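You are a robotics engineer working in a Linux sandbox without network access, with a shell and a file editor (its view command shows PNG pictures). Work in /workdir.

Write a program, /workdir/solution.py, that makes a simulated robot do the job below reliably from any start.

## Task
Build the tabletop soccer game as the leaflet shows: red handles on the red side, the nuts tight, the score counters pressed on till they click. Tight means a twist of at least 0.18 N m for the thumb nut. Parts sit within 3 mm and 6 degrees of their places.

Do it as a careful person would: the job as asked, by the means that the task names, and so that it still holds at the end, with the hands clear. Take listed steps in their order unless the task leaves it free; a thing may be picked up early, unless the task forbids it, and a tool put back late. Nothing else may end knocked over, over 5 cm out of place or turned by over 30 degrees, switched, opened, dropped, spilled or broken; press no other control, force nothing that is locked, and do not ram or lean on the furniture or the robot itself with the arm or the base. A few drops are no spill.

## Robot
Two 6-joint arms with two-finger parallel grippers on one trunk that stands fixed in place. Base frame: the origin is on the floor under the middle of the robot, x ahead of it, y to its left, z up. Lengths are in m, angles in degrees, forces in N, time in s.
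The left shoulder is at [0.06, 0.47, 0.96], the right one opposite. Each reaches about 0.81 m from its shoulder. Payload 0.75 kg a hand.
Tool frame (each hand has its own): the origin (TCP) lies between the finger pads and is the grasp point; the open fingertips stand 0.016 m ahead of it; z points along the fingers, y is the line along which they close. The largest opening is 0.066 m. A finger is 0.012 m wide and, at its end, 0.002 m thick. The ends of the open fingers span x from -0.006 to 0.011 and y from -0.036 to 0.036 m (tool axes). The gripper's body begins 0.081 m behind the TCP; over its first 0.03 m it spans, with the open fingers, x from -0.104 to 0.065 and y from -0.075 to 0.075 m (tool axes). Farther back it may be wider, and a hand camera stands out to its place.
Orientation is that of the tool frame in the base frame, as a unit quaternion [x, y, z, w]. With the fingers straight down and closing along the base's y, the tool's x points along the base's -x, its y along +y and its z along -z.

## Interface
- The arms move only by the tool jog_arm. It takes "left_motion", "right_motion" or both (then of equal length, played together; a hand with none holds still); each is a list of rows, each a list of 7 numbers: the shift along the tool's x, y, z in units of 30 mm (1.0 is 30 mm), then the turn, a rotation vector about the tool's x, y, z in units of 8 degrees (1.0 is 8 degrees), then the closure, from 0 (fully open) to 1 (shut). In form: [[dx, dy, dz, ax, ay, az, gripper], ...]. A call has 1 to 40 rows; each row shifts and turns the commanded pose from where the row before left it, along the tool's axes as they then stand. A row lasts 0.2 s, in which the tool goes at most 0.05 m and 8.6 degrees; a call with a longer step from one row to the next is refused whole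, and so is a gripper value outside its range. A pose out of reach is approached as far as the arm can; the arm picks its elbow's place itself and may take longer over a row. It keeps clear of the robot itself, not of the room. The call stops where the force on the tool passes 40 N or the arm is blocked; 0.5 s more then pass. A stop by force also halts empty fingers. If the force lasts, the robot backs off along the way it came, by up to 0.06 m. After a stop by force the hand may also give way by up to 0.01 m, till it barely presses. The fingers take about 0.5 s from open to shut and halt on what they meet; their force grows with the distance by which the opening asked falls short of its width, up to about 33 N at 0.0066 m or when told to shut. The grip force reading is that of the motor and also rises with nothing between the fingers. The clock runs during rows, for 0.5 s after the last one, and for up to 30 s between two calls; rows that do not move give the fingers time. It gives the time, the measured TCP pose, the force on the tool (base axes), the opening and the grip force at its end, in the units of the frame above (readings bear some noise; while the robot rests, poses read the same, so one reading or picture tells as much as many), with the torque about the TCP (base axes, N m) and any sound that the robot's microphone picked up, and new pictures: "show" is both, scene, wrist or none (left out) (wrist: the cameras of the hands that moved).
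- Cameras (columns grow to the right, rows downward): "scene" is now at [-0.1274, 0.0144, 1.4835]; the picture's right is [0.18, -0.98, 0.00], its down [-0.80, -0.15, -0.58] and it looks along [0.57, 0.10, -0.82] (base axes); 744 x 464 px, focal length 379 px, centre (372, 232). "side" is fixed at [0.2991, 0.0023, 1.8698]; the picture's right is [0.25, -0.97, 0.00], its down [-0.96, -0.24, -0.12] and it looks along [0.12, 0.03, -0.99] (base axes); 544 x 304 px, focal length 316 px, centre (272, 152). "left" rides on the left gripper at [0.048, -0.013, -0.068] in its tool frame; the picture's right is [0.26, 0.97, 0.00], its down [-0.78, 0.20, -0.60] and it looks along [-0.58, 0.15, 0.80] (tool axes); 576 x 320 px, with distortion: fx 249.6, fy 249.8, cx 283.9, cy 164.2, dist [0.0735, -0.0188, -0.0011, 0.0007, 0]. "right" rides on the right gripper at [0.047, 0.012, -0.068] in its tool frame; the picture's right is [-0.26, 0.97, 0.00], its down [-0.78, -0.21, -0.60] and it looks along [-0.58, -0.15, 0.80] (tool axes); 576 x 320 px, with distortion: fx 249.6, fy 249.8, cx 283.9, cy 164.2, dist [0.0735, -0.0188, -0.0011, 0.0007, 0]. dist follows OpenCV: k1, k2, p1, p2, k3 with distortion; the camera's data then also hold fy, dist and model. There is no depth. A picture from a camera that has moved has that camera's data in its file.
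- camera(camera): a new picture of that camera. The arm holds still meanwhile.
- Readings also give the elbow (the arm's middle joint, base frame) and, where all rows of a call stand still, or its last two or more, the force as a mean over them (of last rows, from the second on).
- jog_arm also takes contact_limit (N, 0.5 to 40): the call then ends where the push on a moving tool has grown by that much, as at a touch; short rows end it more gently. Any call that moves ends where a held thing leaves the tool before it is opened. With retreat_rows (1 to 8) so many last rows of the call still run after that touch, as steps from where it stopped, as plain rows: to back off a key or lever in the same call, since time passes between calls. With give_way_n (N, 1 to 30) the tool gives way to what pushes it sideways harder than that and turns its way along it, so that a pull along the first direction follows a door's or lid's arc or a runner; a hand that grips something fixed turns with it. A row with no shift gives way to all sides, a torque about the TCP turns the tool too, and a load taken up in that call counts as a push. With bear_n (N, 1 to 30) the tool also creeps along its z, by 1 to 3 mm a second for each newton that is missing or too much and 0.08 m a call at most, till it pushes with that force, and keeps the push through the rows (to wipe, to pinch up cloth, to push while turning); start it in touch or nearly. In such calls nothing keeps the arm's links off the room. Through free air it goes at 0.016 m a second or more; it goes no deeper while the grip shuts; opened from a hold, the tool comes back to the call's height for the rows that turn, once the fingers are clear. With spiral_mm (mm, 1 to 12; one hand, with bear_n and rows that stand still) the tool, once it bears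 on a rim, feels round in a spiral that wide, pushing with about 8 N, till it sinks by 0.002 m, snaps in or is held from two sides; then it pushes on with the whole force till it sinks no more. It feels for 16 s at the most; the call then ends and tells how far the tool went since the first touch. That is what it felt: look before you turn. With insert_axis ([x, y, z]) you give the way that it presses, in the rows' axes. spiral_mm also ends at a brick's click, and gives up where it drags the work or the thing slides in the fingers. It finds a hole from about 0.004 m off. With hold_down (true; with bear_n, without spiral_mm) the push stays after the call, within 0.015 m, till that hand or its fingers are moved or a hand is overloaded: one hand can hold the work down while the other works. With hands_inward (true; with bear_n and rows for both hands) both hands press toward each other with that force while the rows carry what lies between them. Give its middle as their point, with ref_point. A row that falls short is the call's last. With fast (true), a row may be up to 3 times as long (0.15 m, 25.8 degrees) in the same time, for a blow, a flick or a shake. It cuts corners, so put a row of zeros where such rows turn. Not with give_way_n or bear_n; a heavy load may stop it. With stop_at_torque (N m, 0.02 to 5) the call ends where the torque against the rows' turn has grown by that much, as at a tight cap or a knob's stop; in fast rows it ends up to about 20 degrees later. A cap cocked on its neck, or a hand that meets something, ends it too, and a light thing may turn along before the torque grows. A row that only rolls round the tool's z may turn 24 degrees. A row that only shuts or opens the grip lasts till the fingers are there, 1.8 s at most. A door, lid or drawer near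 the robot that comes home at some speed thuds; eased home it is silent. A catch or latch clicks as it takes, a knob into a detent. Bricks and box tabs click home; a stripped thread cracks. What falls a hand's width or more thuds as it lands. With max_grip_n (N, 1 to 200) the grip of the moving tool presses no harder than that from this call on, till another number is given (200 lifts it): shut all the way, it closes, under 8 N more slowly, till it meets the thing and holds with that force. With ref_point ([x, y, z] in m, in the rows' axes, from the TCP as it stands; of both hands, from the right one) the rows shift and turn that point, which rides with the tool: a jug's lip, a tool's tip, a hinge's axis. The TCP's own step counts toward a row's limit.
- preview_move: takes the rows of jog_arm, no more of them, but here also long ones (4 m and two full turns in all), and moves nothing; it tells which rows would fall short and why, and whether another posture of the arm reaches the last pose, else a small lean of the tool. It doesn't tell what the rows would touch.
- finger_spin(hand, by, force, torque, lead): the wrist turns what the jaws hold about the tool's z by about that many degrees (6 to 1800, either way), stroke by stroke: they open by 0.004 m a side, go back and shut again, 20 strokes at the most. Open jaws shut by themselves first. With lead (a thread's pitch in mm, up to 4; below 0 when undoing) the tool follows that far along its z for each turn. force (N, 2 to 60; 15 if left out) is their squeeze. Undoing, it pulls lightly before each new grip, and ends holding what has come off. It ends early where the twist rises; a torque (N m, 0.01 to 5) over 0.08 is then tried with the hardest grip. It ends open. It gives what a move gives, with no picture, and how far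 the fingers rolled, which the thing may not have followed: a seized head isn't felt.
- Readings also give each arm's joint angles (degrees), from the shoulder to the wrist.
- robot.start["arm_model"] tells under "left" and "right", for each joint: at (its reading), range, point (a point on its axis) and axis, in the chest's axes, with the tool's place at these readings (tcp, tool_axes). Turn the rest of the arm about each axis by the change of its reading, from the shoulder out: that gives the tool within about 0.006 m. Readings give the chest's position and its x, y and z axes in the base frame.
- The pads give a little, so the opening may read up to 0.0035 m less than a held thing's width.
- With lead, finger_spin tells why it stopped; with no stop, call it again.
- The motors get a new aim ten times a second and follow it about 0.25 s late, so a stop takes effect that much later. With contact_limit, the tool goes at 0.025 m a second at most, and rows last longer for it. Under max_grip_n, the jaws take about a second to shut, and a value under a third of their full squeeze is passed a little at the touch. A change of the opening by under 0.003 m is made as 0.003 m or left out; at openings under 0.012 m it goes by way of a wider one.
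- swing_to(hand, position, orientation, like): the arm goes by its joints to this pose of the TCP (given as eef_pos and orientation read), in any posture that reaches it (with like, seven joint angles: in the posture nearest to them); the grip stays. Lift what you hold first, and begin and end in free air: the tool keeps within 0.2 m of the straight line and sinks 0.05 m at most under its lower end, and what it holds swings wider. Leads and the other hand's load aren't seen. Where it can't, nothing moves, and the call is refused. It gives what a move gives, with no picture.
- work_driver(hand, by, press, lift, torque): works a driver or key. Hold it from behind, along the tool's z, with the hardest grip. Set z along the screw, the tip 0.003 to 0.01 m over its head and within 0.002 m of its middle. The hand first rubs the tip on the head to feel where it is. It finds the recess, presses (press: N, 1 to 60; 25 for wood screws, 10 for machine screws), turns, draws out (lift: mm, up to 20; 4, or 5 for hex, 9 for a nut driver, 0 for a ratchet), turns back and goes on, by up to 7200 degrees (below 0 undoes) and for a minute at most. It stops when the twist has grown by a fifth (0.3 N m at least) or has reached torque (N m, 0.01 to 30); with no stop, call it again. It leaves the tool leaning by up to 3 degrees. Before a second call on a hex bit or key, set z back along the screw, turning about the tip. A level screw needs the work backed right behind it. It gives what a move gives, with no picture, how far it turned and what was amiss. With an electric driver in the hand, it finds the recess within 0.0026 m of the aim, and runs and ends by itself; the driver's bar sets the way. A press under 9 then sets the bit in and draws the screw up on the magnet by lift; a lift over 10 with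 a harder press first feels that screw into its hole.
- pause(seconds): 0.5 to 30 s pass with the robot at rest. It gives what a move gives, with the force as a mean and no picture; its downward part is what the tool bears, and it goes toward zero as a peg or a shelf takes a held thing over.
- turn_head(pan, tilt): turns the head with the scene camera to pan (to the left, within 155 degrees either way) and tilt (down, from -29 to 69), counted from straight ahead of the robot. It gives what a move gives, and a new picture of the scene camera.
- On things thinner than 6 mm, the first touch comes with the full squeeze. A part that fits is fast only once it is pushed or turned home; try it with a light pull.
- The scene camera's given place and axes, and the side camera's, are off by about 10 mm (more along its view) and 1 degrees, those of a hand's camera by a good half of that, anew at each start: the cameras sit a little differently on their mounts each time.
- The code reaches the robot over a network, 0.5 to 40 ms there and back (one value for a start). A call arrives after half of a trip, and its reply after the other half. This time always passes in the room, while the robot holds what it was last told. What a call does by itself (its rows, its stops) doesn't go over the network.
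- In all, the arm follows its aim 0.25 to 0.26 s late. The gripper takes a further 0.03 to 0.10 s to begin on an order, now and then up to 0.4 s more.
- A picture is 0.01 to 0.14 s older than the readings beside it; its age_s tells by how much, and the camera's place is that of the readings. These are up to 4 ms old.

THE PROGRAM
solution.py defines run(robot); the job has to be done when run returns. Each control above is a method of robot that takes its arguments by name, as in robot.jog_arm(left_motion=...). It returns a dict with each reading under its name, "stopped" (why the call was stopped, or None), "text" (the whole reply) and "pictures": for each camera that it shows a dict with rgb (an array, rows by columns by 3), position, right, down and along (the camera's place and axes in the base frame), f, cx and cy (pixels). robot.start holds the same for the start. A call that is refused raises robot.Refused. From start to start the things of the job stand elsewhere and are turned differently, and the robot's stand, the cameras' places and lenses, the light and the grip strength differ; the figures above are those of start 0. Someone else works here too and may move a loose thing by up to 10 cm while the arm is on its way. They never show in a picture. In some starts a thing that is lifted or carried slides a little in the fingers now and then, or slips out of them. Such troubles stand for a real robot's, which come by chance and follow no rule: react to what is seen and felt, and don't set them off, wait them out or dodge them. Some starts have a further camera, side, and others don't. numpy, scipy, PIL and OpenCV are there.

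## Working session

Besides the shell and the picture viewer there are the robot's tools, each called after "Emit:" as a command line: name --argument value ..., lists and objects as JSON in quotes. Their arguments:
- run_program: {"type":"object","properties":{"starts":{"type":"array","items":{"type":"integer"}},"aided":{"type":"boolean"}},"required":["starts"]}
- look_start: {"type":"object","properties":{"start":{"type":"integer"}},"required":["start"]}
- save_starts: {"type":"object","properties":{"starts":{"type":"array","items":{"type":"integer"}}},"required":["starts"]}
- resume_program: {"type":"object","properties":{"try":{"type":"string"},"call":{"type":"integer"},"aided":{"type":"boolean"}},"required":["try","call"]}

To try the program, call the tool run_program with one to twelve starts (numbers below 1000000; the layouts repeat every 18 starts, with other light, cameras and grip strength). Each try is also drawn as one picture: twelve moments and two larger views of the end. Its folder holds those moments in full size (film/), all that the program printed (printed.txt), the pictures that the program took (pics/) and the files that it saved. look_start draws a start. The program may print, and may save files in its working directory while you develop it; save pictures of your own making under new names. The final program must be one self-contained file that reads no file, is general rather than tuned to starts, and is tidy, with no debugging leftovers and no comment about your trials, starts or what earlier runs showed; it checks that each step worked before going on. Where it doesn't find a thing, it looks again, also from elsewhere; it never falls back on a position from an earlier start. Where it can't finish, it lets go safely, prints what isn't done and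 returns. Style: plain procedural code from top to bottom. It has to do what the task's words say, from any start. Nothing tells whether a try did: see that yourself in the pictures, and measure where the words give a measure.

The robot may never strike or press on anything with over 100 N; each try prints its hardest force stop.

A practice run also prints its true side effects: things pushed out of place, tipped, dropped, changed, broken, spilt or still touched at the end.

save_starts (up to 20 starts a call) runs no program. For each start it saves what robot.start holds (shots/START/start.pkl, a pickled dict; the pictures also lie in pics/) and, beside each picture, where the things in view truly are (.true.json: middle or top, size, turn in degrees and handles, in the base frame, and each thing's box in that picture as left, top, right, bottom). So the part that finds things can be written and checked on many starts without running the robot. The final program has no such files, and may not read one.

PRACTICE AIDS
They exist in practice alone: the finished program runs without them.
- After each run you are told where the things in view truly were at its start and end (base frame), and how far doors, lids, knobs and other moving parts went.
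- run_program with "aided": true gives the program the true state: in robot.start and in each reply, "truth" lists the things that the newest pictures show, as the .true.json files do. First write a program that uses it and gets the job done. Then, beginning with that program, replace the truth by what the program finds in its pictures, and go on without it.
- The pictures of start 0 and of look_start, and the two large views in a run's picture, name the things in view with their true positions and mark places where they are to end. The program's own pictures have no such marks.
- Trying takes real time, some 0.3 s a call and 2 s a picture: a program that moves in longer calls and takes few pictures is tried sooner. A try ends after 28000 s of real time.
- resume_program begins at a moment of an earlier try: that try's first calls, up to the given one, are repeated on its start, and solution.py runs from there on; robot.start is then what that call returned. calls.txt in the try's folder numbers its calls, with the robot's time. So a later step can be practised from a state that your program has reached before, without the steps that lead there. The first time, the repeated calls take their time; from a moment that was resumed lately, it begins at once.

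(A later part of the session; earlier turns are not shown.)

```bash
cd /workdir && cat src/h_planning.py src/k_job.py
```

```text
# ---------------------------------------------------------------- ways to hold the parts, and where they belong

X, Y, Z = np.eye(3)
HOP_COST = 2.5
NUT_WIDTH = 27 * MM
KEY_POINTS = dict(goal=[(6, 35, 58), (6, -35, 58), (35, 0, 60)], rod=[(0, 81, 0), (0, -81, 0), (0, 0, -5)], rail=[(125, 0, 6), (-125, 0, 6)],
                  nut=[(0, 0, 4), (0, 0, 15)], counter=[(0, 17, 5), (0, -17, 5), (0, 0, 20)])


def fan(centre, closing, approach, leans, width, depth, extra=0.0, fitting=np.inf, rolls=(0, 180)):
    """Grasps that close through `centre`, leaning about that line, with the tips `depth` mm past it.
    Each is the tool's pose, the width, a cost, and a further cost for fitting the part with it."""
    frame = pose(np.array(centre) * MM, np.c_[np.cross(closing, approach), closing, approach])
    tools = frame @ turn("y", np.array(leans))[:, None] @ turn("z", np.array(rolls)) @ shift(-2.5 * MM, 0, (depth - 16) * MM)
    return [(G, width * MM, extra, fitting) for G in tools.reshape(-1, 4, 4)]


def nut_grasp(lean):
    """The nut lies on the wrist's axis, and the fingertips' low corner stays over the rail."""
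    return shift(z=(9.5 + 7.5 * np.sin(np.abs(lean) * DEG)) * MM) @ pointing(0, lean) @ shift(z=-11 * MM)


def grasps_of(thing):
    kind, some, every = thing["kind"], range(-50, 51, 10), range(0, 360, 10)
    if kind == "goal":
        grasps = fan((19, 0, 60), X, -Z, some, 38, 9, fitting=0) + fan((19, 0, 68), Y, -Z, range(-30, 31, 10), 40, 1, 1)
        for s in (1, -1):
            grasps += fan((19, s * 33, 45), X, -s * Y, some, 38, 7, 0.5) + fan((19, s * 33, 12), X, Z, some, 38, 5, 1)
            grasps += fan((6, s * 35.5, 25), Y, X, some, 9, 6, 2.5)
    elif kind == "rod":
        middle = 0 if "striker" in thing["name"] else -29
        grasps = [g for R in turn("y", np.arange(-105, 106, 15))[:, :3, :3] for lean in range(-30, 31, 10)
                  for g in fan((0, middle - lean / 5, 0), R @ X, R @ -Z, [lean], 8, 4, fitting=0)]
    elif kind == "rail":
        grasps = [g for x in (0, 25, 50, 75) for g in fan((x, 0, 6), Y, -Z, some, 20, 3, (x / 100) ** 2)]
        grasps += fan((0, 3, 6), Z, -Y, some, 12, 3) + fan((125, 0, 6), Y, -Z, (15, 20, 25, 30), 20, 3.5, fitting=0, rolls=[180])
    elif kind == "nut":
        grasps = fan((0, 0, 9.5), Y, -Z, every, 27, 5) + fan((0, 0, 9.5), Y, -Z, every, 27, 1.5, 0.7)
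        grasps += fan((0, 0, 9.5), Y, -Z, (45, 50, 55, 125, 130, 135), 27, -1.5, 2.5)
        grasps += [(nut_grasp(lean), NUT_WIDTH, 0, (lean / 15) ** 2) for lean in range(-25, 26, 5)]
    else:
        grasps = fan((0, 0, 12), Y, -Z, every, 60, 3.5, 0.7) + fan((0, 0, 7), X, -Z, some, 16, 4, fitting=0)
        grasps += [g for y in (-25, 25) for g in fan((0, y, 14), Z, X, some, 28, 4, 2)]
    return [np.array(column) for column in zip(*grasps)]


def symmetries_of(thing):
    """The poses that leave the part looking the same."""
    turns = turn("z", np.arange(0, 360, dict(nut=15, rail=180, counter=180).get(thing["kind"], 360)))
    return np.vstack([turns, turns @ shift(z=12 * MM) @ turn("x", 180)]) if thing["kind"] == "rail" else turns


def seats_of(thing):
    """Where the leaflet puts such a part, in the box's frame."""
    kind, red = thing["kind"], thing["name"].startswith("red")
    if kind == "rail":
        return [shift(0, y, 68 * MM) for y in STUDS[:2, 1]]
    if kind == "nut":
        return [shift(x, y, 80 * MM) for x, y, _ in STUDS]
    if kind == "rod":
        return [turn("z", 0 if red else 180) @ shift((32 if "striker" in thing["name"] else -95) * MM, 0, 56 * MM)]
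    goal = turn("z", 180 if red else 0) @ shift(125 * MM, 0, 10 * MM)
    return [goal if kind == "goal" else goal @ shift(19 * MM, 0, 64 * MM)]


def free_seats(thing):
    taken = [other["seat"] for other in THINGS.values() if other["fitted"] and other["kind"] == thing["kind"]]
    return [seat for seat in seats_of(thing) if not any(np.allclose(seat, other) for other in taken)]


def seating(thing):
    """The free seat that the part is nearest to, and how far (mm) the part is from it: across, and above."""
    points, options = np.array(KEY_POINTS[thing["kind"]]) * MM, []
    for seat in free_seats(thing):
        for miss in (apply(thing["T"], points) - apply(THINGS["box"]["T"] @ seat @ symmetries_of(thing), points)) / MM:
            options.append((length(miss).max(), seat, length(miss[:, :2]).max(), miss[np.abs(miss[:, 2]).argmax(), 2]))
    return min(options, key=lambda option: option[0])[1:]


# ---------------------------------------------------------------- choosing a hand, a grasp and a place to set down

def awkwardness(hand, tools, width, maps):
    """For each tool pose the arm's strain there and above it, the hand's lean and the nearness of things; infinite if it can't be had."""
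    steep, cant = -tools[:, 2, 2], np.abs(tools[:, 2, 1])
    cost = np.full(len(tools), np.inf)
    k = (steep > 0.4) & (cant < 0.75)
    cost[k] = strain(hand, tools[k]) / 2 + 2 * (1 - steep[k]) + (cant[k] / 0.45) ** 2 + letdown_cost(tools[k])
    k = np.isfinite(cost)
    cost[k] += np.minimum(strain(hand, raised(tools[k], 0.04)), 4) / 2
    cost[k] += np.interp(gap(maps[2], tools[k], BODY_POINTS), [-0.005, 0.003, 0.015], [100, 2, 0])
    k = cost < 20
    fingers = fingers_at(min(width + 0.008, OPEN))
    cost[k] += np.interp(gap(maps[0], tools[k], fingers), [-0.012, -0.003, 0.001], [12, 4, 0])
    cost[k] += ramp(gap(maps[1], tools[k], fingers), 0, -0.003)
    return np.where(cost < 20, cost, np.inf)


def grasp_costs(hand, thing, poses, maps):
    """For each pose of the part and each grasp: the cost, and the part's equivalent pose at which it is least."""
    grasps, widths, _, _ = grasps_of(thing)
    variants = poses[:, None] @ symmetries_of(thing)
    cost = np.zeros(variants.shape[:2] + widths.shape)
    for width in np.unique(widths):
        for first in range(0, len(poses), 10):
            tools = variants[first:first + 10, :, None] @ grasps[widths == width]
            cost[first:first + 10, :, widths == width] = awkwardness(hand, tools.reshape(-1, 4, 4), width, maps).reshape(tools.shape[:3])
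    return cost.min(1), cost.argmin(1), variants


def rest_places(thing, maps, box_way=None):
    """Level spots with room for the part, off the box's way: the poses to let go at, those it comes to rest in, and their costs."""
    kind, box, level = thing["kind"], THINGS["box"]["T"], np.eye(4)
    turns = dict(goal=[level, turn("x", 86), turn("x", -86)], rod=[turn("y", 90), turn("y", -90)], rail=[level],
                 nut=[level, turn("y", 90)], counter=[level, turn("y", 90)])[kind]
    spots = apply(box, np.mgrid[-20:21, -20:21, :1].reshape(3, -1).T * 0.027) * [1, 1, 0]
    spots = spots[(np.abs(spots[:, 0] - STATE["front"] - 0.19) < 0.16) & (np.abs(spots[:, 1] - box[1, 3]) < 0.4)]
    if box_way is not None:
        spots = spots[distance_from_box(box_way, spots).min(0) > 0.06]
    lowest, neighbours = -widened(-heights_of(others(thing)), 2), widened(heights_of(loose(thing)), 20)
    yaws = turn("z", yaw_of(box) + np.arange(0, 30 if kind == "nut" else 360, 30))
    places = []
    for rank, rest in enumerate(resting(thing["model"], turns)):
        rest = shift(*-apply(rest, thing["middle"])[:2]) @ rest
        size = np.abs(apply(rest, thing["corners"])).max(0) * [1, 1, 0]
        footprint = np.mgrid[-1:1:(size[0] // 0.006 + 2) * 1j, -1:1:(size[1] // 0.006 + 2) * 1j, :1].reshape(3, -1).T * size
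        frames = (pose(spots)[:, None] @ yaws).reshape(-1, 4, 4)
        top = -gap(maps[1], frames, footprint)
        good = top - lowest[cells_of(apply(frames, 0.4 * footprint))].min(1) < 2 * MM
        good &= apply(frames, footprint)[..., 0].min(1) > STATE["front"] + 0.01
        good &= (top < TABLE + 11 * MM) | ((np.abs(top - TABLE - 80 * MM) < MM) & (kind in ("nut", "counter")) & (rank == 0))
        frames, top = frames[good], top[good]
        cost = 0.5 * (top - lowest[cells_of(apply(frames, footprint))].min(1) > 3 * MM) + 0.5 * (rank > 0)
        cost += 0.7 * (-gap(neighbours, frames, footprint) > top + 3 * MM)
        appeal = np.abs(frames[:, 1, 3]) + frames[:, 0, 3] - 2 * top + np.random.default_rng(len(STATE["letdowns"])).exponential(0.15, len(top))
        for k in np.argsort(appeal)[:(25 if kind == "nut" else 90) // (1 + (rank > 0))]:
            T = raised(frames[k], top[k]) @ rest
            places.append((T, T, cost[k]))
            if kind == "rail":
                places.append((raised(T, 9 * MM) @ turn("x", 45), T, cost[k] + 1))
    return places


def seat_places(thing, maps):
    """The free seats, as places. A rod may also go in with its players raised, at the cost of turning it down afterwards."""
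    places = [(THINGS["box"]["T"] @ seat, None, 0.0) for seat in free_seats(thing)]
    for spin in (-90, -60, -30, 30, 60, 90) if thing["kind"] == "rod" else ():
        T = places[0][0] @ turn("y", spin)
        if gap(maps[0], raised(T, 0.03)[None], thing["corners"])[0] > 0:
            places.append((T, None, HOP_COST + abs(spin) / 20))
    return places


def plan_hop(thing, with_rests=(False, True), box_way=None):
    """The first hop on the easiest way to a free seat, or else off the box's way: its cost to the end, hand, grasp,
    and the part's pose before and after; also the least cost of taking the part in any way."""
    maps, (grasps, widths, extra, fitting) = obstacles(thing), grasps_of(thing)
    start = raised(thing["T"], np.clip(-gap(heights_of(fixtures()), thing["T"][None], thing["corners"])[0], 0, 2.5 * MM))
    first = {hand: grasp_costs(hand, thing, start[None], maps) for hand in HANDS}
    places = seat_places(thing, maps) if box_way is None else rest_places(thing, maps, box_way)
    seats = len(places)
    if not seats:
        raise RuntimeError("there is no room for it")
    for resting_too in with_rests:
        if resting_too:
            places += rest_places(thing, maps)
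        ends, costs = np.array([end[0] for end in places]), np.array([end[2] for end in places])
        setting = {hand: grasp_costs(hand, thing, ends, maps) for hand in HANDS}
        for hand in HANDS if box_way is None else ():
            setting[hand][0][:seats] += fitting
        after = [next((j for j, other in enumerate(places) if other[0] is end[1]), 0) for end in places]
        to_go = np.where(np.arange(len(places)) < seats, costs, np.inf)
        for _ in range(4):
            onward = {hand: setting[hand][0] + to_go[:, None] + extra for hand in HANDS}
            again = np.min([(setting[hand][0] + onward[hand].min(0)).min(1) for hand in HANDS], 0)[after]
            to_go[seats:] = (again + HOP_COST + costs)[seats:]
        total = {hand: first[hand][0][0] + onward[hand] for hand in HANDS}
        hand = min(HANDS, key=lambda hand: total[hand].min())
        k, g = np.unravel_index(total[hand].argmin(), total[hand].shape)
        if total[hand][k, g] < HOP_COST + 0.5:
            break
    (_, spin_before, before), (_, spin_after, later) = first[hand], setting[hand]
    return dict(cost=total[hand][k, g], hand=hand, grasp=grasps[g], width=widths[g], before=before[0, spin_before[0, g]],
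                after=later[k, spin_after[k, g]], last=k < seats, taking=min(cost.min() for cost, _, _ in first.values()))


# ---------------------------------------------------------------- the job

STEPS = [("red goal", "blue goal"), ("red keeper rod", "blue keeper rod"), ("red striker rod", "blue striker rod"),
         ("rail 1", "rail 2"), ("nut 1", "nut 2", "nut 3", "nut 4"), ("red counter", "blue counter")]
SEATED = dict(goal=(2.4, 2.4), rod=(2.4, 6), rail=(3.5, 8), nut=(3, 3), counter=(6, 6))  # mm across and above, as seen


def persist(title, step, *arguments, times=14):
    """Repeats a step until it says that it is done, freeing the hands after each mishap. False if it never does."""
    STATE["letdowns"], mishap = [], False
    for _ in range(times):
        try:
            for hand in HANDS if mishap else ():
                free_hand(hand)
            mishap = False
            if step(*arguments):
                return True
        except RuntimeError as trouble:
            print("%s: %s" % (title, trouble))
            STATE["letdowns"] += [arm.pop("bound for") for arm in ARMS.values() if "bound for" in arm]
            mishap = True
    return False


def get_bearings():
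    """Finds the table and the box, calibrates the hands on it, and sees roughly where everything else is."""
    for hand in HANDS:
        park(hand)
    call("turn_head", pan=5, tilt=50)
    view = scene_view()
    find_table(view)
    survey(view, [THINGS["box"]])
    if THINGS["box"]["T"] is None or not calibrate():
        return False
    view = scene_view()
    correct_head_camera(view)
    find_table(view)
    survey(view, list(THINGS.values())[1:])
    return True


def take_stock():
    """Takes a close look at every part, so that the box is not dragged into one."""
    parts = [THINGS[name] for names in STEPS for name in names]
    for part in parts:
        if part["T"] is not None and not part["checked"]:
            look_for(part)
    for part in parts:
        if not part["checked"]:
            locate(part)
    return True


def place_box():
    """Brings the box within reach, and notes how far it may creep off before that is done again."""
    persist("box", bring_box)
    STATE["tolerable"] = 0 if THINGS["box"]["T"] is None else unhandiness(THINGS["box"]["T"]) + 0.7
    checkpoint("box")  # DEV


def move(part):
    """Picks the part up and fits it, or sets it down where it can be taken the right way."""
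    hop = plan_hop(part)
    print("plan", part["name"], hop["hand"], round(hop["cost"], 1), round(hop["taking"], 1), tiltof(hop["before"] @ hop["grasp"]), tiltof(hop["after"] @ hop["grasp"]), "w%d" % (hop["width"] / MM), show(hop["after"]), hop["last"])  # DEV
    if hop["taking"] > 8 and part["kind"] != "rod":
        way, tool, cost = best_shove(part)
        print("  shove", way, cost)  # DEV
        if cost < min(hop["taking"] - 4, 30):
            return shove(part, way, tool)
    pick_up(part, hop)
    part["idles"] = False
    if hop["last"]:
        FITTERS[part["kind"]](hop["hand"], inverse(THINGS["box"]["T"]) @ hop["after"])
    else:
        set_down(hop["hand"], hop["after"])
    part["started"] = hop["last"]


def adjust_rod(rod):
    """The rod lies in its slots, but off the middle or with its players raised."""
    hop = plan_hop(rod, with_rests=[False])
    print("plan adjust", rod["name"], hop["hand"], round(hop["cost"], 1), tiltof(hop["before"] @ hop["grasp"]), tiltof(hop["after"] @ hop["grasp"]), show(hop["after"]))  # DEV
    take_hold(rod, hop)
    centre_rod(hop["hand"], inverse(THINGS["box"]["T"]) @ hop["after"])


def advance(part):
    """Looks at the part and takes it one stage further. True once it is seen in its place, and is fast if it has to be."""
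    box, kind = THINGS["box"], part["kind"]
    if not locate(part):
        raise RuntimeError("it isn't to be seen")
    if not box["checked"] and not locate(box):
        raise RuntimeError("the box isn't to be seen")
    seat, across, above = seating(part)
    print("seating %s: across %.1f above %.1f" % (part["name"], across, above))  # DEV
    if across < SEATED[kind][0] and -6 < above < SEATED[kind][1] and (part["fast"] or kind not in ("nut", "counter")):
        part.update(fitted=True, seat=seat, T=box["T"] @ seat)
        return True
    part["fast"] = False
    place(box, levelled(box["T"]))
    try:
        if kind != "rail" and unhandiness(box["T"]) > STATE["tolerable"]:
            place_box()
        elif kind == "nut" and across < 9 and -6 < above < (4.5 if part.get("idles") else 12):
            screw_down(part, seat)
        elif kind == "rod" and (across < 22 and above < 8 or THINGS["rail 1"]["fitted"]):
            adjust_rod(part)
        elif kind == "rail" and across < 9 and 15 < above < 26 and abs(part["T"][2, 0]) > 0.04 and part.pop("started", False):
            drop_rail_end(part, seat)
        elif kind == "counter" and across < 4 and above < 5 and part.pop("started", False):
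            press_on(part)
        else:
            move(part)
    finally:
        box["checked"] = False
    return False


def assemble():
    """Fits the parts in the leaflet's order; within a step, the one that is easiest to take comes first.
    The rods are free to slide, so they are looked at once more in the end."""
    for names in STEPS + [(name,) for name in STEPS[1] + STEPS[2]]:
        for name in names:
            if THINGS[name]["fitted"]:
                THINGS[name].update(fitted=False, checked=False)
        while parts := [THINGS[name] for name in names if not THINGS[name]["fitted"]]:
            choice = len(parts) > 1 and THINGS["box"]["T"] is not None
            part = min(parts, key=lambda part: plan_hop(part)["cost"] if choice and part["T"] is not None else np.inf)
            if not persist(part["name"], advance, part):
                return
            checkpoint(part["name"].replace(" ", "_"))  # DEV


def clear_hands():
    for hand in HANDS:
        free_hand(hand)
        park(hand)
    return True


def run(robot):
    robot = Spy(robot)  # DEV
    wake(robot)
    list_things()
    if persist("bearings", get_bearings, times=4):
        checkpoint("cal")  # DEV
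        persist("parts", take_stock, times=3)
        checkpoint("stock")  # DEV
        place_box()
        assemble()
    persist("hands", clear_hands, times=4)
    undone = [name for names in STEPS for name in names if not THINGS[name]["fitted"]]
    print("Not fitted: " + ", ".join(undone) if undone else "The game is built.")
```

```bash
cd /workdir && cat src/j_fitting.py src/ii_box.py
```

```text
# ---------------------------------------------------------------- fitting parts

ENTRY = dict(goal=58 * MM, rod=16 * MM, rail=21 * MM, nut=9 * MM, counter=7 * MM)  # height over the seat at the first touch
RAIL_HOLE = np.array([125, 0, 0]) * MM
TIGHT, WRIST_FRICTION = 0.18, 0.04  # N m


def past_part(hand, view):
    """The view with a blank where the held part is."""
    arm, mask = ARMS[hand], np.zeros(view["hidden"].shape, np.uint8)
    for corners in arm["holds"]["model"]["corners"]:
        shade(view, mask, apply(inverse(arm["mount"]) @ arm["grip"], corners), 1)
    return dict(view, hidden=view["hidden"] | (cv2.dilate(mask, np.ones((7, 7))) > 0), layers={0: view["layers"][0]})


def sight_box(view, mm):
    """Measures the box, which may be `mm` off, in a picture from close above it."""
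    box = THINGS["box"]
    T, score = measure(view, box, box["T"], np.diag([mm, mm, 0.5 * mm, 0.15 * mm, 0.15 * mm, 0.3 * mm]), blockers(others(box)))
    print("  box", round(score, 2), nudge_between(box["T"], T).round(1))  # DEV
    keep(view, "box", [(box, T)])  # DEV
    if score < least_score(box) - 0.15:
        box["checked"] = False
        raise RuntimeError("the box isn't where it was")
    place(box, T)
    return T


def sight(hand, seat, mm):
    """Measures the held part and the box in one picture. Gives the pose of the seat."""
    thing, view = ARMS[hand]["holds"], wrist_view(hand)
    if not look_in_hand(hand, view):
        raise RuntimeError("it has slipped in the fingers")
    view = past_part(hand, view)
    T = sight_box(view, mm)
    if thing["kind"] == "counter":
        goal = THINGS[thing["name"].replace("counter", "goal")]
        G, score = measure(view, goal, goal["T"], np.diag([1, 1, 0.5, 0.2, 0.2, 0.5]) * mm / 2, blockers(fixtures(goal)))
        print("  goal", round(score, 2), nudge_between(goal["T"], G).round(1))  # DEV
        goal.update(T=G, seat=inverse(T) @ G)
        T = G @ inverse(seats_of(goal)[0])
    return T @ seat


def line_up(hand, seat):
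    """Holds the part over its seat and measures both. Gives the pose of the seat."""
    entry = ENTRY[ARMS[hand]["holds"]["kind"]]
    travel(hand, tool_for(hand, raised(THINGS["box"]["T"] @ seat, entry + 0.045)))
    glide(hand, tool_for(hand, raised(sight(hand, seat, 3), entry + 0.02)))
    return sight(hand, seat, 1.5)


def enter(hand, seat, depth, play, lead=np.zeros(3), sounding=False):
    """Lowers the part's point `lead` by `depth` mm into its seat, where it has so many mm of play along and across the box.
    Where it stands up on the rim, it is tried again beside the spots that failed. Gives the pose of the seat.
    A picture may be some mm off along its line of sight. With `sounding`, touches on the rim show by how much: two, if it is much."""
    T, entry, axes = line_up(hand, seat), ENTRY[ARMS[hand]["holds"]["kind"]], THINGS["box"]["T"][:3, :3]
    ray = (tool_for(hand, T) @ ARMS[hand]["mount"] - T)[:3, 3] @ axes
    spots = np.mgrid[-4:4.1:0.25, -4:4.1:0.25, :1].reshape(3, -1).T
    spot = 3.5 * sounding * np.cross(UP, ray) / length(ray[:2])
    landings, bias, stray, leeway = [], np.zeros(3), np.zeros(3), 3 * sounding
    for _ in range(20):
        rim = tool_for(hand, pose(axes @ (spot + bias - stray) * MM) @ raised(T, entry))
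        settle(hand, raised(rim, (3 + leeway) * MM), 0.8)
        feel(hand, rim[2, 3] - (depth + 2 + 2 * (sounding and not landings)) * MM, first=4)
        stray[:2] += 0.3 * ((apply(held_pose(hand), lead) - apply(T, lead)) @ axes / MM - spot - bias)[:2]
        T = sight(hand, seat, 1)
        landings.append((apply(held_pose(hand), lead) - apply(raised(T, entry), lead)) @ axes / MM)
        if sounding:
            *lower, highest = sorted(landed[2] for landed in landings)
            bias = ray / ray[2] * np.clip(highest, -1.5, min(max([0.8] + lower) + 0.7, 6))
            leeway = np.clip(highest - bias[2], 0, 3)
        landed = landings[-1] - bias
        print("  try", spot[:2].round(1), "landed", landed.round(1), "bias", bias.round(1), nudge_between(T, held_pose(hand))[3:].round(1))  # DEV
        if -landed[2] > depth - 1.5 * (not sounding and length(landed[:2] / play) < 0.7):
            return T
        hope = np.exp(-length(spots) / 0.6)
        for landed in landings - bias:
            hope *= 1 + (9 if -landed[2] > depth else -0.85) * np.exp(-0.5 * np.square((spots - landed)[:, :2] / play).sum(1))
        spot = spots[cv2.GaussianBlur(hope.reshape(33, 33), (0, 0), 2.5).argmax()]
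        relax(hand)
        glide(hand, raised(tool_pose(hand), (3 - min(landed[2], 0)) * MM))
    raise RuntimeError("it doesn't go in")


def push_home(hand, T):
    """Lowers a part that has entered its seat as far as it goes, and lets go of it."""
    left = feel(hand, tool_for(hand, T)[2, 3] - 5 * MM, give=3.5, step=3)
    print("  home", round(left - 5, 1), nudge_between(T, held_pose(hand)).round(1))  # DEV
    let_go(hand, T)


def fit_goal(hand, seat):
    push_home(hand, enter(hand, seat, 4.5, (0.45, 0.9)))


def centre_rod(hand, seat):
    """Slides and turns the gripped rod in its slots till its players stand in the middle, and lets go of it."""
    for _ in range(5):
        T = sight(hand, seat, 1.5)
        miss = nudge_between(raised(T, 1.5 * MM), held_pose(hand))
        print("  centre", miss.round(1))  # DEV
        if length(miss[:2]) < 1.2 and miss[2] < 2.5 and length(miss[3:]) < 6:
            break
        glide(hand, tool_for(hand, raised(T, 1.5 * MM)), 4 * MM, free=False)
    let_go(hand, T)


def fit_rod(hand, seat):
    enter(hand, seat, 7, (2, 9))
    centre_rod(hand, seat)


def fit_rail(hand, seat):
    """The hole between the fingers goes over its stud first. Then the far end is lowered."""
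    def tipped(lift):
        return pose(RAIL_HOLE) @ turn("y", lift / 250 / DEG) @ pose(-RAIL_HOLE)

    T = enter(hand, seat @ tipped(12), 4.5, (0.8, 0.8), RAIL_HOLE) @ inverse(tipped(12))
    drift = (apply(held_pose(hand), RAIL_HOLE) - apply(T, RAIL_HOLE)) * [0.5, 0.5, 0]
    glide(hand, tool_for(hand, pose(drift) @ raised(T, ENTRY["rail"] - 7 * MM) @ tipped(-1)), free=False)
    push_home(hand, sight(hand, seat, 1))


def drop_rail_end(rail, seat):
    """One end of the rail lies on top of its stud. The fingers close on it there, which centres it, and let it drop."""
    box = THINGS["box"]
    high = max(apply(rail["T"], [RAIL_HOLE, -RAIL_HOLE]), key=lambda hole: hole[2])
    end = np.sign(apply(inverse(box["T"]), high)[0]) * RAIL_HOLE / MM + (0, 0, 27)
    grasps = np.array([G for G, *_ in fan(end, Y, -Z, range(-30, 31, 10), 20, 3)])
    hand, tool = hover_for(rail, box["T"] @ seat @ grasps, 0.02)
    set_opening(hand, 0.044)
    tool = inverse(box["T"]) @ tool
    tool = sight_box(wrist_view(hand), 2) @ tool
    settle(hand, tool)
    set_opening(hand, 0)
    set_opening(hand, 0.034)
    rail.update(T=box["T"] @ seat, checked=False)
    lift(hand)


def stroke_for(hand, T, grasp):
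    """The tool's poses along the longest clockwise turn that the arm can give a nut that stands at T."""
    tools = pose(T[:3, 3]) @ turn("z", np.arange(360, -360, -3.9)) @ grasp
    bounds = np.flatnonzero(np.diff(np.r_[0, strain(hand, tools) < 0.85, 0])).reshape(-1, 2)
    first, last = max(bounds, key=lambda pair: pair[1] - pair[0], default=(0, 0))
    spare = max(last - first - 80, 0) // 2
    return tools[first + spare:last - spare][:80]


def twist(hand):
    """The clockwise torque that the wrist gives, less its own friction."""
    return -np.dot(STATE["reply"][hand + "_wrist_torque"], read_pose(hand)[:3, 2]) - WRIST_FRICTION


def give_stroke(hand, tools):
    """Turns the gripped nut, bearing lightly on it, until the twist rises. The first steps are short, and go on
    while the nut resists. Gives the twist that it has borne twice in those steps."""
    relax(hand)
    path = joints_for(hand, raised(tools, -1.2 * MM)) - joints_for(hand, tools[0]) + read_joints(hand)
    twists, borne = [], 0.0
    for k in range(1, min(9, len(path))):
        follow({hand: path[k:k + 1]}, rest=False, free=False)
        twists.append(twist(hand))
        borne = sorted([0.0] + twists)[-2]
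        if borne > 1.5 * TIGHT or (k > 2 and max(twists[-3:]) < TIGHT / 2):
            break
    for q in path[len(twists) + 2:][::-4][::-1] if borne < TIGHT else ():
        follow({hand: [q]}, rest=False, free=False)
        twists.append(twist(hand))
        if twists[-1] - min(twists[-3:]) > 0.1 or length((arm_pose(hand, q) - read_pose(hand))[:2, 3]) > 4.5 * MM:
            break
    print("    stroke", len(tools), "borne %.2f" % borne, *(np.array(twists) * 100).round().astype(int), "|", opening(hand), nudge_between(arm_pose(hand, ARMS[hand]["planned"]), read_pose(hand)).round(1))  # DEV
    relax(hand)
    return borne


def fit_nut(hand, seat):
    """Sets the nut on its stud, with the camera facing the box, and gives it a first turn."""
    box, nut = THINGS["box"], ARMS[hand]["holds"]
    tools = stroke_for(hand, box["T"] @ seat, inverse(ARMS[hand]["grip"]))
    if len(tools):
        starts = tools[:max(len(tools) - 16, 1)]
        facing = starts[:, :3, 0] @ box["T"][:3, :3] @ seat[:3, 3] / length(seat[:2, 3])
        tools = tools[np.argmax(facing - 2 * np.minimum(strain(hand, raised(starts, 0.05)), 2)):]
        seat = seat @ turn("z", yaw_of(tools[0] @ ARMS[hand]["grip"]) - yaw_of(box["T"] @ seat))
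    enter(hand, seat, 1.8, (0.6, 0.6), sounding=True)
    relax(hand)
    T = held_pose(hand)
    ARMS[hand]["holds"] = None
    nut.update(T=T, facing=0.2 * UP)
    tools = pose(T[:3, 3]) @ turn("z", -3.9 * np.arange(len(tools))) @ pose(-T[:3, 3]) @ tool_pose(hand)
    tools = tools[np.logical_and.accumulate(np.isfinite(strain(hand, tools)))]
    if len(tools):
        give_stroke(hand, tools)
    set_opening(hand, 0.038)
    lift(hand)


def screw_down(nut, seat):
    """Runs the nut down its stud stroke by stroke, until it has borne more twist than is asked for in two grips running."""
    options = [(hand, lean, len(stroke_for(hand, nut["T"], nut_grasp(lean)))) for hand in HANDS for lean in range(0, 31, 5)]
    hand, lean, steps = max(options, key=lambda option: min(option[2], 60) - 0.7 * option[1] - 100 * (option[2] < 14)
                            - length(middle_of(nut) - shoulder(option[0])))
    if steps < 8:
        raise RuntimeError("its stud is out of reach")
    park(other_hand(hand))
    set_opening(hand, 0.038)
    travel(hand, raised(stroke_for(hand, nut["T"], nut_grasp(lean))[0], 0.025))
    turned, heights, twists = 0, [], [0, 0, 0]
    while not nut["fast"] and len(heights) < 45:
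        view = wrist_view(hand)
        T, score = measure(view, nut, nut["T"], np.diag([2, 2, 1, 1, 1, 0.01]), (), (1, 2))
        keep(view, "spin", [(nut, T)])  # DEV
        print("  nut", hand, lean, round(score, 2), show(T))  # DEV
        nut["T"], tools = T, stroke_for(hand, T, nut_grasp(lean))
        if score < least_score(nut) - 0.25 or len(tools) < 6:
            raise RuntimeError("it isn't where it was")
        heights.append((T - THINGS["box"]["T"] @ seat)[2, 3] / MM)
        if turned > 1200 and heights[-1] > max(2.5, heights[1] - turned / 900 + 0.5):
            nut["idles"] = True
            raise RuntimeError("it doesn't take the thread")
        settle(hand, tools[0], 1.2)
        shut_on(hand, NUT_WIDTH)
        twists.append(give_stroke(hand, tools))
        nut["fast"] = min(twists[-2:]) > 1.15 * TIGHT or min(twists[-4:]) > TIGHT
        set_opening(hand, 0.038)
        reached = length(joints_for(hand, tools) - read_joints(hand)).argmin()
        turned += 3.9 * reached
        if not nut["fast"]:
            way_back = np.vstack([tool_pose(hand)[None], tools[:reached + 1:4][::-1]])
            follow({hand: joints_for(hand, raised(way_back, 10 * MM))}, rest=False, free=False)
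    lift(hand)


def press(hand, counter, step):
    """Pushes down on the counter, harder and harder, until it is heard to click."""
    start = tool_pose(hand)
    ARMS[hand]["planned"] = read_joints(hand)
    try:
        for down in np.arange(step, 40, step):
            if "snap" not in STATE["heard"] and STATE["reply"][hand + "_ft_force"][2] < 36:
                follow({hand: [joints_for(hand, raised(start, -down * MM))]}, rest=False, free=False)
                print("    press", down, STATE["reply"][hand + "_ft_force"], ((tool_pose(hand) - start)[:3, 3] / MM).round(1))  # DEV
    except RuntimeError:
        regain_aim(hand)
    counter["fast"] = "snap" in STATE["heard"]


def fit_counter(hand, seat):
    STATE["heard"] = ""
    T = enter(hand, seat, 2.2, (0.6, 0.6), sounding=True)
    press(hand, ARMS[hand]["holds"], 2)
    let_go(hand, T)


def press_on(counter):
    """Presses a counter that stands on its pegs home from above, with the fingertips astride its beads."""
    hand, tool = hover_for(counter, counter["T"] @ np.array([G for G, *_ in fan((0, 0, 26.5), X, -Z, range(-20, 21, 5), 0, 0)]), 0)
    set_opening(hand, 0.006)
    settle(hand, raised(tool, 4 * MM))
    STATE["heard"] = ""
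    press(hand, counter, 4)
    relax(hand)
    lift(hand)


FITTERS = dict(goal=fit_goal, rod=fit_rod, rail=fit_rail, nut=fit_nut, counter=fit_counter)


# ---------------------------------------------------------------- bringing the box within reach

HANDLE_ENDS = np.array([[x, y, 0] for x in (-95, 95) for y in (-154, 154)]) * MM


def stud_distances(boxes):
    """For each hand, pose of the box and stud: how far the stud is from the shoulder."""
    return np.array([length((apply(boxes, STUDS) - shoulder(hand))[..., :2]) for hand in HANDS])


def unhandiness(boxes):
    """How far each pose of the box is from lying across the robot's front, on the table,
    with every stud in easy reach and with room for the rods' handles."""
    cost = np.interp(stud_distances(boxes).min(0).max(-1), [0.54, 0.63, 0.83], [0, 3.6, 30])
    cost += 4 * ramp(STATE["front"] - apply(boxes, BOX_RIM)[..., 0].min(-1), TABLE_RIM, 0.04) ** 2
    cost += 3 * ramp(apply(boxes, HANDLE_ENDS)[..., 0].min(-1) - DECK_EDGE[0], 0.023, -0.007) ** 2
    return cost + 2 * np.abs(boxes[..., 1, 3]) + 2 * np.abs(boxes[..., 0, 0])


def riders():
    """The parts that lie on the box without being fitted yet, each with its pose in the box's frame."""
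    box = THINGS["box"]["T"]
    return {part["name"]: inverse(box) @ part["T"] for part in loose() if distance_from_box(box, middle_of(part)) == 0}


def box_ways(around):
    """Ways (stacks of poses) to places where the box lies handier, clear of the things around, each with its cost."""
    box = THINGS["box"]
    room = cv2.distanceTransform((heights_of(around) < TABLE + MM).astype(np.uint8), cv2.DIST_L2, 5) * CELL

    def crowding(poses, overhang):
        rim = apply(poses, BOX_RIM)
        edges = np.minimum(rim[..., 0] - STATE["front"] + overhang, STATE["front"] + 0.42 - rim[..., 0])
        return np.square(ramp(np.minimum(room[cells_of(rim)], edges + 0.02), 0.02, 0)).max(-1)

    start, at_present = np.r_[box["T"][:2, 3], yaw_of(box["T"])], unhandiness(box["T"])
    ends = np.array([[x, y, start[2] + wrapped(across + skew - start[2])]
                     for x in np.arange(max(STATE["front"] + 0.08, DECK_EDGE[0] + 0.183), STATE["front"] + 0.25, 0.005)
                     for y in np.arange(-0.05, 0.25, 0.01) for across in (-90, 90) for skew in (-16, -8, 0, 8, 16)])
    poses = shift(ends[:, 0], ends[:, 1], TABLE) @ turn("z", ends[:, 2])
    cost = unhandiness(poses) + 8 * crowding(poses, 0) + 2 * length(ends[:, :2] - start[:2]) + np.abs(ends[:, 2] - start[2]) / 200
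    u = np.linspace(0, 1, 31)[:, None]
    bends = np.mgrid[-0.06:0.061:0.015, -0.06:0.061:0.015, :1].reshape(3, -1).T
    ways = []
    for k in np.argsort(cost)[:min(24, np.sum(cost < at_present - 0.5))]:
        shares = np.stack([np.c_[u ** p, u ** q, u ** r] for p, q, r in ((1, 1, 1), (2, 1, 1), (3, 3, 1), (1, 3, 1), (1, 1, 2))])
        tracks = (start + shares * (ends[k] - start))[:, None] + np.sin(np.pi * u) * bends[:, None]
        tracks = tracks.reshape(-1, len(u), 3)
        poses = shift(tracks[..., 0], tracks[..., 1], TABLE) @ turn("z", tracks[..., 2])
        left, right = stud_distances(poses).max(2)
        stretch = np.maximum(left, right[:, ::-1]).min(1)
        effort = 20 * crowding(poses, 0.04).mean(1) + 3 * length(np.diff(tracks[..., :2], axis=1)).sum(1) + 2 * ramp(stretch, 0.64, 0.74)
        if cost[k] + effort.min() < at_present + 1.5:
            ways.append((cost[k] + effort.min(), poses[effort.argmin()]))
    return ways


def in_way(parts, way):
    """The parts that the box would come close to."""
    distances = [distance_from_box(way, apply(part["T"], part["corners"])).min(1) for part in parts]
    return [part for part, distance in zip(parts, distances) if distance.min() < min(18 * MM, distance[0] - 3 * MM)]


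def box_holds(way):
    """Each hand's tool poses as far along the way as the arms can go, and how awkward that is.
    A hand holds a stud of its own, which can turn between the fingers, or, once the rails are on, the rail beside it."""
    railed, yaws = THINGS["rail 1"]["fitted"], yaw_of(way)[:, None]
    spots, wide, tools, costs = apply(way, STUDS * [0.64 if railed else 1, 1, 1]), obstacles(THINGS["box"])[2], {}, {}
    for hand in HANDS:
        outward = spots - shoulder(hand)
        heading = np.arctan2(outward[..., 1], outward[..., 0]) / DEG
        heading = yaws + 180 * np.round((heading - yaws)[0] / 180) if railed else heading
        tools[hand] = pose(spots) @ pointing(heading, np.arange(0, 46, 5.0)[:, None, None]) @ shift(-2.5 * MM, 0, -11 * MM)
        cost = strain(hand, tools[hand]) + np.linspace(0, 0.5, 10)[:, None, None]
        cost += 5 * ramp(gap(wide, tools[hand].reshape(-1, 4, 4), BODY_POINTS), 0.015, 0).reshape(cost.shape)
        costs[hand] = np.maximum.accumulate(cost, 1)
    apart = np.minimum.accumulate(spots[:, :, None, 1] - spots[:, None, :, 1]) > 0.08
    total = costs["left"].min(0)[:, :, None] + costs["right"].min(0)[:, None, :] + np.linspace(15, 0, len(way))[:, None, None]
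    total = np.where(apart, total + 50 * (0.3 - length(STUDS[:, None] - STUDS)), np.inf)
    last, *chosen = np.unravel_index(total.argmin(), total.shape)
    return total.min(), {hand: tools[hand][costs[hand][:, last, k].argmin(), :last + 1, k] for hand, k in zip(HANDS, chosen)}


def drag_box(way, holds):
    """Takes the box with both hands and slides it along the way. The shoulders' swing is soft, so its command is made to lead."""
    box = THINGS["box"]
    for hand in HANDS:
        set_opening(hand, 0.036)
        travel(hand, raised(holds[hand][0], 0.03))
    for hand in HANDS:
        T, score = measure(wrist_view(hand), box, box["T"], np.diag([3, 3, 1.5, 0.4, 0.4, 1]), blockers(others(box)))
        moved = (apply(T, STUDS) - apply(box["T"], STUDS))[length(apply(box["T"], STUDS) - holds[hand][0, :3, 3]).argmin()]
        print("  stud", hand, round(score, 2), moved / MM)  # DEV
        if score < least_score(box) - 0.15 or length(moved) > 0.008:
            raise RuntimeError("the box isn't where it was")
        settle(hand, pose(moved) @ holds[hand][0], 1.5)
    for hand in HANDS:
        set_opening(hand, 0)
    lead, riding = {hand: np.zeros(6) for hand in HANDS}, riders()
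    for k in [*range(1, len(holds["left"])), -1, -1]:
        if min(opening(hand) for hand in HANDS) < 0.002:
            break
        wanted = {hand: joints_for(hand, holds[hand][k]) for hand in HANDS}
        follow({hand: [wanted[hand] + lead[hand]] for hand in HANDS}, rest=False, free=False)
        for hand in HANDS:
            lead[hand][0] = np.clip(0.8 * (lead[hand] + wanted[hand] - read_joints(hand))[0], -6, 6)
        place(box, way[:len(holds["left"])][k])
        box["checked"] = False
        for name, T in riding.items():
            THINGS[name].update(T=box["T"] @ T, checked=False)
    for hand in HANDS:
        relax(hand)
    for hand in HANDS:
        set_opening(hand, 0.036)
    for hand in HANDS:
        park(hand)


def set_aside(part, way):
    """Takes a part out of the box's way."""
    part["asides"] += 1
    if locate(part):
        hop = plan_hop(part, [False], way)
        print("aside", part["name"], hop["hand"], round(hop["cost"], 1), tiltof(hop["before"] @ hop["grasp"]), tiltof(hop["after"] @ hop["grasp"]), "w%d" % (hop["width"] / MM), show(hop["after"]))  # DEV
        pick_up(part, hop)
        set_down(hop["hand"], hop["after"])


def bring_box():
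    """One step toward having the box where the hands can turn a nut on every stud. True if it is there."""
    box = THINGS["box"]
    if not locate(box):
        raise RuntimeError("the box isn't to be seen")
    place(box, levelled(box["T"]))
    around = [thing for thing in others(box) if not thing["fitted"] and thing["name"] not in riders()]
    small = [part for part in around if part["kind"] in ("nut", "counter") and part["asides"] < 2]
    ways = box_ways(around) + box_ways([thing for thing in around if not any(thing is part for part in small)])
    options = [(cost + 0.7 * len(in_way(small, way)), way, *box_holds(way)) for cost, way in ways]
    options = [option for option in options if np.isfinite(option[2])]
    if not options:
        return True
    _, way, _, holds = min(options, key=lambda option: option[0] + 0.3 * option[2])
    print("drag to", show(way[-1]), len(holds["left"]), "reach %.3f" % stud_distances(way[-1]).min(0).max(), [p["name"] for p in in_way(small, way)])  # DEV
    if in_way(small, way):
        set_aside(in_way(small, way)[0], way)
    else:
        for hand in HANDS:
            park(hand)
        drag_box(way, holds)
    return False
```

```bash
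cd /workdir && cat probe2.py mk.sh sum.sh seg.sh t_fake.py ed.py t_trim.py; free -m; nproc
```

```text
# ======== development harness
import pickle,os,time,glob,traceback
np.set_printoptions(precision=2,suppress=True,linewidth=200)
CAP=[5600]
class Spy:
    def __init__(s,robot):
        import sys; sys.stdout=open('log.txt','a',buffering=1); s.r=robot; s.start=robot.start; s.Refused=robot.Refused; s.n=0; s.truth={}
    def __getattr__(s,name):
        def f(**k):
            r=getattr(s.r,name)(**k); s.n+=1
            e=extra(r)
            if r.get('clock',0)>CAP[0]: raise TimeoutError('dev cap')
            for t in r.get('truth',[]):
                c=np.array(t.get('centre',t.get('top',[0,0,0]))); L=s.truth.setdefault(t['name'],[])
                held=any(a['holds'] and length(c-np.array(r[h+'_eef_pos']))<0.16 and t['name'].split()[-1][:3] in a['holds']['name'] for h,a in ARMS.items())
                if L and not held and min(length(c-p) for p in L)>0.004: print('   TRUE',s.n,t['name'],c,t.get('yaw'),t.get('tilt'),'moved %.0f'%(1000*min(length(c-p) for p in L)))
                if not held and (not L or min(length(c-p) for p in L)>0.004): L.append(c)
            if name not in('jog_arm','camera','swing_to','turn_head') or r.get('stopped') or any(w in ' '.join(e).lower() for w in ('sound','heard','click','thud','spiral','left the','short')) or 'bear_n' in k:
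                print('   [%d %s]'%(s.n,name),[l[:110] for l in e if not l.startswith('stops so far')])
            return r
        return f
def extra(r): return [l for l in r['text'].split('\n') if l and not l.startswith(('left','right','chest','head','clock','It is shown'))]
def strip(): return {n:{k:t[k] for k in t if k in('T','fitted','seat','checked','fast','misses','started','facing','asides','idles')} for n,t in THINGS.items()}
def checkpoint(tag):
    n=STATE['robot'].n
    pickle.dump(({h:dict(a,holds=a['holds'] and a['holds']['name']) for h,a in ARMS.items()},{k:v for k,v in STATE.items() if k not in('robot','reply')},strip(),n),open('ck_%s.pkl'%tag,'wb')); open('ck.txt','a').write('%s %s\n'%(tag,mark(STATE['reply'])))
    print('== checkpoint',tag,'call',n,'clock',STATE['reply'].get('clock'),'cpu %.0f'%time.process_time())
def restore(robot,path):
    a,s,t,n=pickle.load(open(path,'rb')); list_things(); STATE.clear(); STATE.update(heard='',letdowns=[],tolerable=99); STATE.update(s,robot=robot,reply=robot.start); robot.n=n
    for k in t: THINGS[k].update(t[k])
    for h in a: ARMS[h]=dict(a[h],holds=a[h]['holds'] and THINGS[a[h]['holds']])
KEEP=[0]
def keep(view,tag,items=()):
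    KEEP[0]+=1; print(' v%d'%KEEP[0],end='' if tag.startswith('hand') else '\n')
    pickle.dump((dict(view,layers={},hidden=np.packbits(view['hidden']),rgb=cv2.imencode('.jpg',view['rgb'].astype(np.uint8),[1,97])[1]),[(t['name'],T) for t,T in items],strip()),open('view_%03d_%s.pkl'%(KEEP[0],tag.replace(' ','_')),'wb'))
def show(T): return '(%.1f %.1f %.1f yaw %.1f tilt %.1f)'%(*T[:3,3]*1000,yaw_of(T),np.degrees(np.arccos(np.clip(T[2,2],-1,1))))
def tiltof(T): return round(np.degrees(np.arccos(min(1,-T[2,2]))))
def load(f):
    v,items,st=pickle.load(open(f,'rb'))
    if v['rgb'].ndim<3: v['rgb']=cv2.imdecode(v['rgb'],1); v['hidden']=np.unpackbits(v['hidden'])[:v['rgb'][...,0].size].reshape(v['rgb'].shape[:2])>0
    v['rgb']=v['rgb'].astype(np.float32); return v,items,st
def mark(r): return ('%.3f %.3f '%(r['left_eef_pos'][0],r['right_eef_pos'][1]))+'%.3f'%r['left_eef_pos'][2]
cat src/*.py probe2.py ${1:-main.py} > solution.py
r=$1; shift
for s in "$@"; do echo "--- $s: $(grep checkpoint runs/${r}_start$s/log.txt | awk '{printf "%s@%d(%d) ", $3,$7,$5}')"; grep -E "^[a-z0-9 ]+: |built|Not fitted" runs/${r}_start$s/log.txt | grep -v "^seating" | cut -c1-110 | uniq -c; done
# seg.sh RUN START "from pattern" "to pattern" [width]
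grep -v "^ v[0-9]*$" runs/$1_start$2/log.txt | sed 's/^  in hand \([0-9.]*\) \[[^]]*\] v[0-9]*/ h\1/; s/soccer game //; s/stopped in //; s/; the commanded pose.*//; s/ jog_arm//' | tr -s ' ' | sed -n "/$3/,/$4/p" | grep -v "eef_pos" | cut -c1-${5:-130}
# dry run of the control flow on a kinematic fake robot (no physics, vision replaced by the fake's truth)
exec(open('dev.py').read()); exec(open('t_plan.py').read().replace('from dev import *','').split('if __name__')[0])
class Fake:
    class Refused(Exception): pass
    def __init__(s):
        s.T={h:shift(0.3,0.5*SIDE[h],1.05)@pointing(0,0) for h in HANDS}; s.open={h:OPEN for h in HANDS}; s.held={h:None for h in HANDS}; s.clock=0; s.n=0; s.tw=0.04; s.text=''; s.turned={}
        s.start=s.reply()
    def true(s,h): return s.T[h]
    def reply(s):
        r=dict(stopped=None,text=s.text,clock=s.clock); s.text=''
        for h in HANDS:
            T=s.T[h]; r.update({h+'_eef_pos':T[:3,3].tolist(),h+'_orientation':Rotation.from_matrix(T[:3,:3]).as_quat().tolist(),h+'_opening':s.open[h],h+'_ft_force':[0,0,0],h+'_wrist_torque':(-s.tw*T[:3,2]).tolist(),h+'_joint angles':[0]*7})
        return r
    def swing_to(s,**k): return s.reply()
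    def jog_arm(s,**k):
        s.n+=1; s.tw=.04
        for h in HANDS:
            rows=k.get(h+'_motion')
            if rows is None: continue
            s.clock+=.2*len(rows)
            assert 1<=len(rows)<=40
            for r in rows:
                r=np.array(r); assert np.isfinite(r).all() and length(r[:3])*.03<=.05 and length(r[3:6])*8<=(24 if length(r[:5])<1e-6 else 8.6),r
                s.T[h]=s.T[h]@pose(r[:3]*.03,rotation(r[3:6]*8*DEG))
                if s.held[h]:
                    n,G=s.held[h]; new=s.T[h]@G
                    if n.startswith('nut') or n.endswith('counter'):
                        for seat in seats_of(THINGS[n]):
                            S=TRUE['box']@seat; d=(new-S)[:3,3]; off=length(d[:2])
                            if off<.006 and d[2]<.02:
                                top=ENTRY[THINGS[n]['kind']]
                                if n.startswith('nut'):
                                    inside=off<.001 or TRUE[n][2,3]-S[2,3]<top-.001
                                    if inside and TRUE[n][2,3]-S[2,3]<top-.002:
                                        s.turned[n]=s.turned.get(n,0)-wrapped(yaw_of(new)-yaw_of(TRUE[n]))
                                        if s.turned[n]>2160: s.tw=.34
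                                    low=max(.006-s.turned.get(n,0)/360000,0) if inside else top
                                    new[2,3]=S[2,3]+low if s.turned.get(n,0)>20 else max(new[2,3],S[2,3]+low)
                                    if inside and new[2,3]<S[2,3]+top-.001: new[:2,3]=S[:2,3]
                                else:
                                    inside=off<.001 or TRUE[n][2,3]-S[2,3]<top-.001
                                    new[2,3]=max(new[2,3],S[2,3]+(0 if inside else top))
                                    if new[2,3]<S[2,3]+.001: s.text='heard: snap'
                    TRUE[n]=new
            want=(1-rows[-1][6])*OPEN
            if want<.001 and not s.held[h]:
                p=apply(s.T[h],PADS); n=min((n for n in TRUE if THINGS[n]['kind'] not in('box','tray')),key=lambda n:length(apply(TRUE[n],np.array([apply(G,PADS) for G in grasps_of(THINGS[n])[0]]))-p).min())
                G,W,_,_=grasps_of(THINGS[n]); V=(TRUE[n]@symmetries_of(THINGS[n]))[:,None]@G
                e=length(V[...,:3,3]-s.T[h][:3,3])+.02*np.abs(V[...,:3,:3]-s.T[h][:3,:3]).max((2,3))
                s.held[h]=(n,inverse(s.T[h])@TRUE[n]); s.open[h]=W[e.min(0).argmin()]-.001
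            elif want>=.001:
                if s.held[h]:
                    n=s.held[h][0]; T=TRUE[n]
                    if THINGS[n]['kind']!='nut' or n not in s.turned: TRUE[n]=THINGS[n]['T'] if THINGS[n]['T'] is not None else T
                    if THINGS[n]['kind']=='rail' and abs(T[2,2])<.9: TRUE[n]=shift(*T[:2,3],TRUE[n][2,3]-.009)@turn('z',yaw_of(T))
                s.held[h]=None; s.open[h]=want
        s.clock+=.54
        return s.reply()
def lags(hand,q): return np.zeros((2,6))
def wrist_view(hand):
    command({hand:[ARMS[hand]['aim']]}); T=tool_pose(hand)
    return dict(ARMS[hand]['lens'],tool=T,T=T@ARMS[hand]['mount'],layers={0:None})
def keep(*a): pass
def checkpoint(tag): print('== ',tag,STATE['robot'].n,round(STATE['robot'].clock),'cpu',round(time.process_time()))
def measure(view,thing,T,*a):
    V=TRUE[thing['name']]@symmetries_of(thing) if thing['kind']!='box' else TRUE['box'][None]
    return V[np.abs(V-T).sum((1,2)).argmin()],1.8
def way_round(v,t,T,s): return T,s
def take_in(*a): pass
def recognise(view,thing,*a): place(thing,TRUE[thing['name']]); thing['checked']=True; return 1.8
def bring_box(): return True
i=int(sys.argv[1]); setup(i)
for n,t in THINGS.items():
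    if t['T'] is None: t['T']=shift(.45+.04*len(n)%3*.01,-.15-.04*(hash(n)%3),TABLE+.008)
TRUE={n:t['T'] for n,t in THINGS.items()}
R=Fake(); STATE.update(robot=R,reply=R.start,heard='')
for h in HANDS: ARMS[h].update(trim=np.zeros((2,6)),closure=0.,holds=None,aim=R.T[h],planned=read_joints(h),way=np.zeros(6),lost=False)
if len(sys.argv)>2: slide_part(THINGS['nut 1'],best_slide(THINGS['nut 1'])[0])
_adv=advance; moved=[]
def advance(p):
    if p['kind']=='rod' and THINGS['rail 1']['fitted'] and not moved: moved.append(1); TRUE[p['name']]=TRUE[p['name']]@shift(y=.008)
    return _adv(p)
assemble(); persist('hands',clear_hands); print([n for n,t in THINGS.items() if not t['fitted']],resource.getrusage(0).ru_maxrss//1024)
def sub(path, old, new):
    path='/workdir/src/'+path+'.py'
    s=open(path).read(); assert s.count(old)==1, (path, old[:60], s.count(old))
    open(path,'w').write(s.replace(old,new))
def between(path, first, last, new):
    path='/workdir/src/'+path+'.py'
    s=open(path).read(); assert s.count(first)==1,(first,s.count(first)); a=s.index(first); b=s.index(last,a+1) if last else len(s)
    open(path,'w').write(s[:a]+new+s[b:])
from dev import *
for s in sys.argv[3:]:
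    for l in open('runs/%s_start%s/ck.txt'%(sys.argv[1],s)):
        ck=l.split()[0]
        f='runs/%s_start%s/ck_%s.pkl'%(sys.argv[1],s,ck)
        A,S,t,n=pickle.load(open(f,'rb')); a=A[sys.argv[2]]
        if 'rod' in ck and n>1500: continue
        q=arm_joints(sys.argv[2],a['aim']); d=nudge_between(a['aim'],arm_pose(sys.argv[2],q+a['trim'].mean(0)))
        print(s,ck.ljust(14),n,a['trim'].mean(0).round(1),'band',(a['trim'][1]-a['trim'][0]).round(1),'as pose',d.round(1))
               total        used        free      shared  buff/cache   available
Mem:            3984         449        3373          13         451        3535
Swap:              0           0           0
2
```

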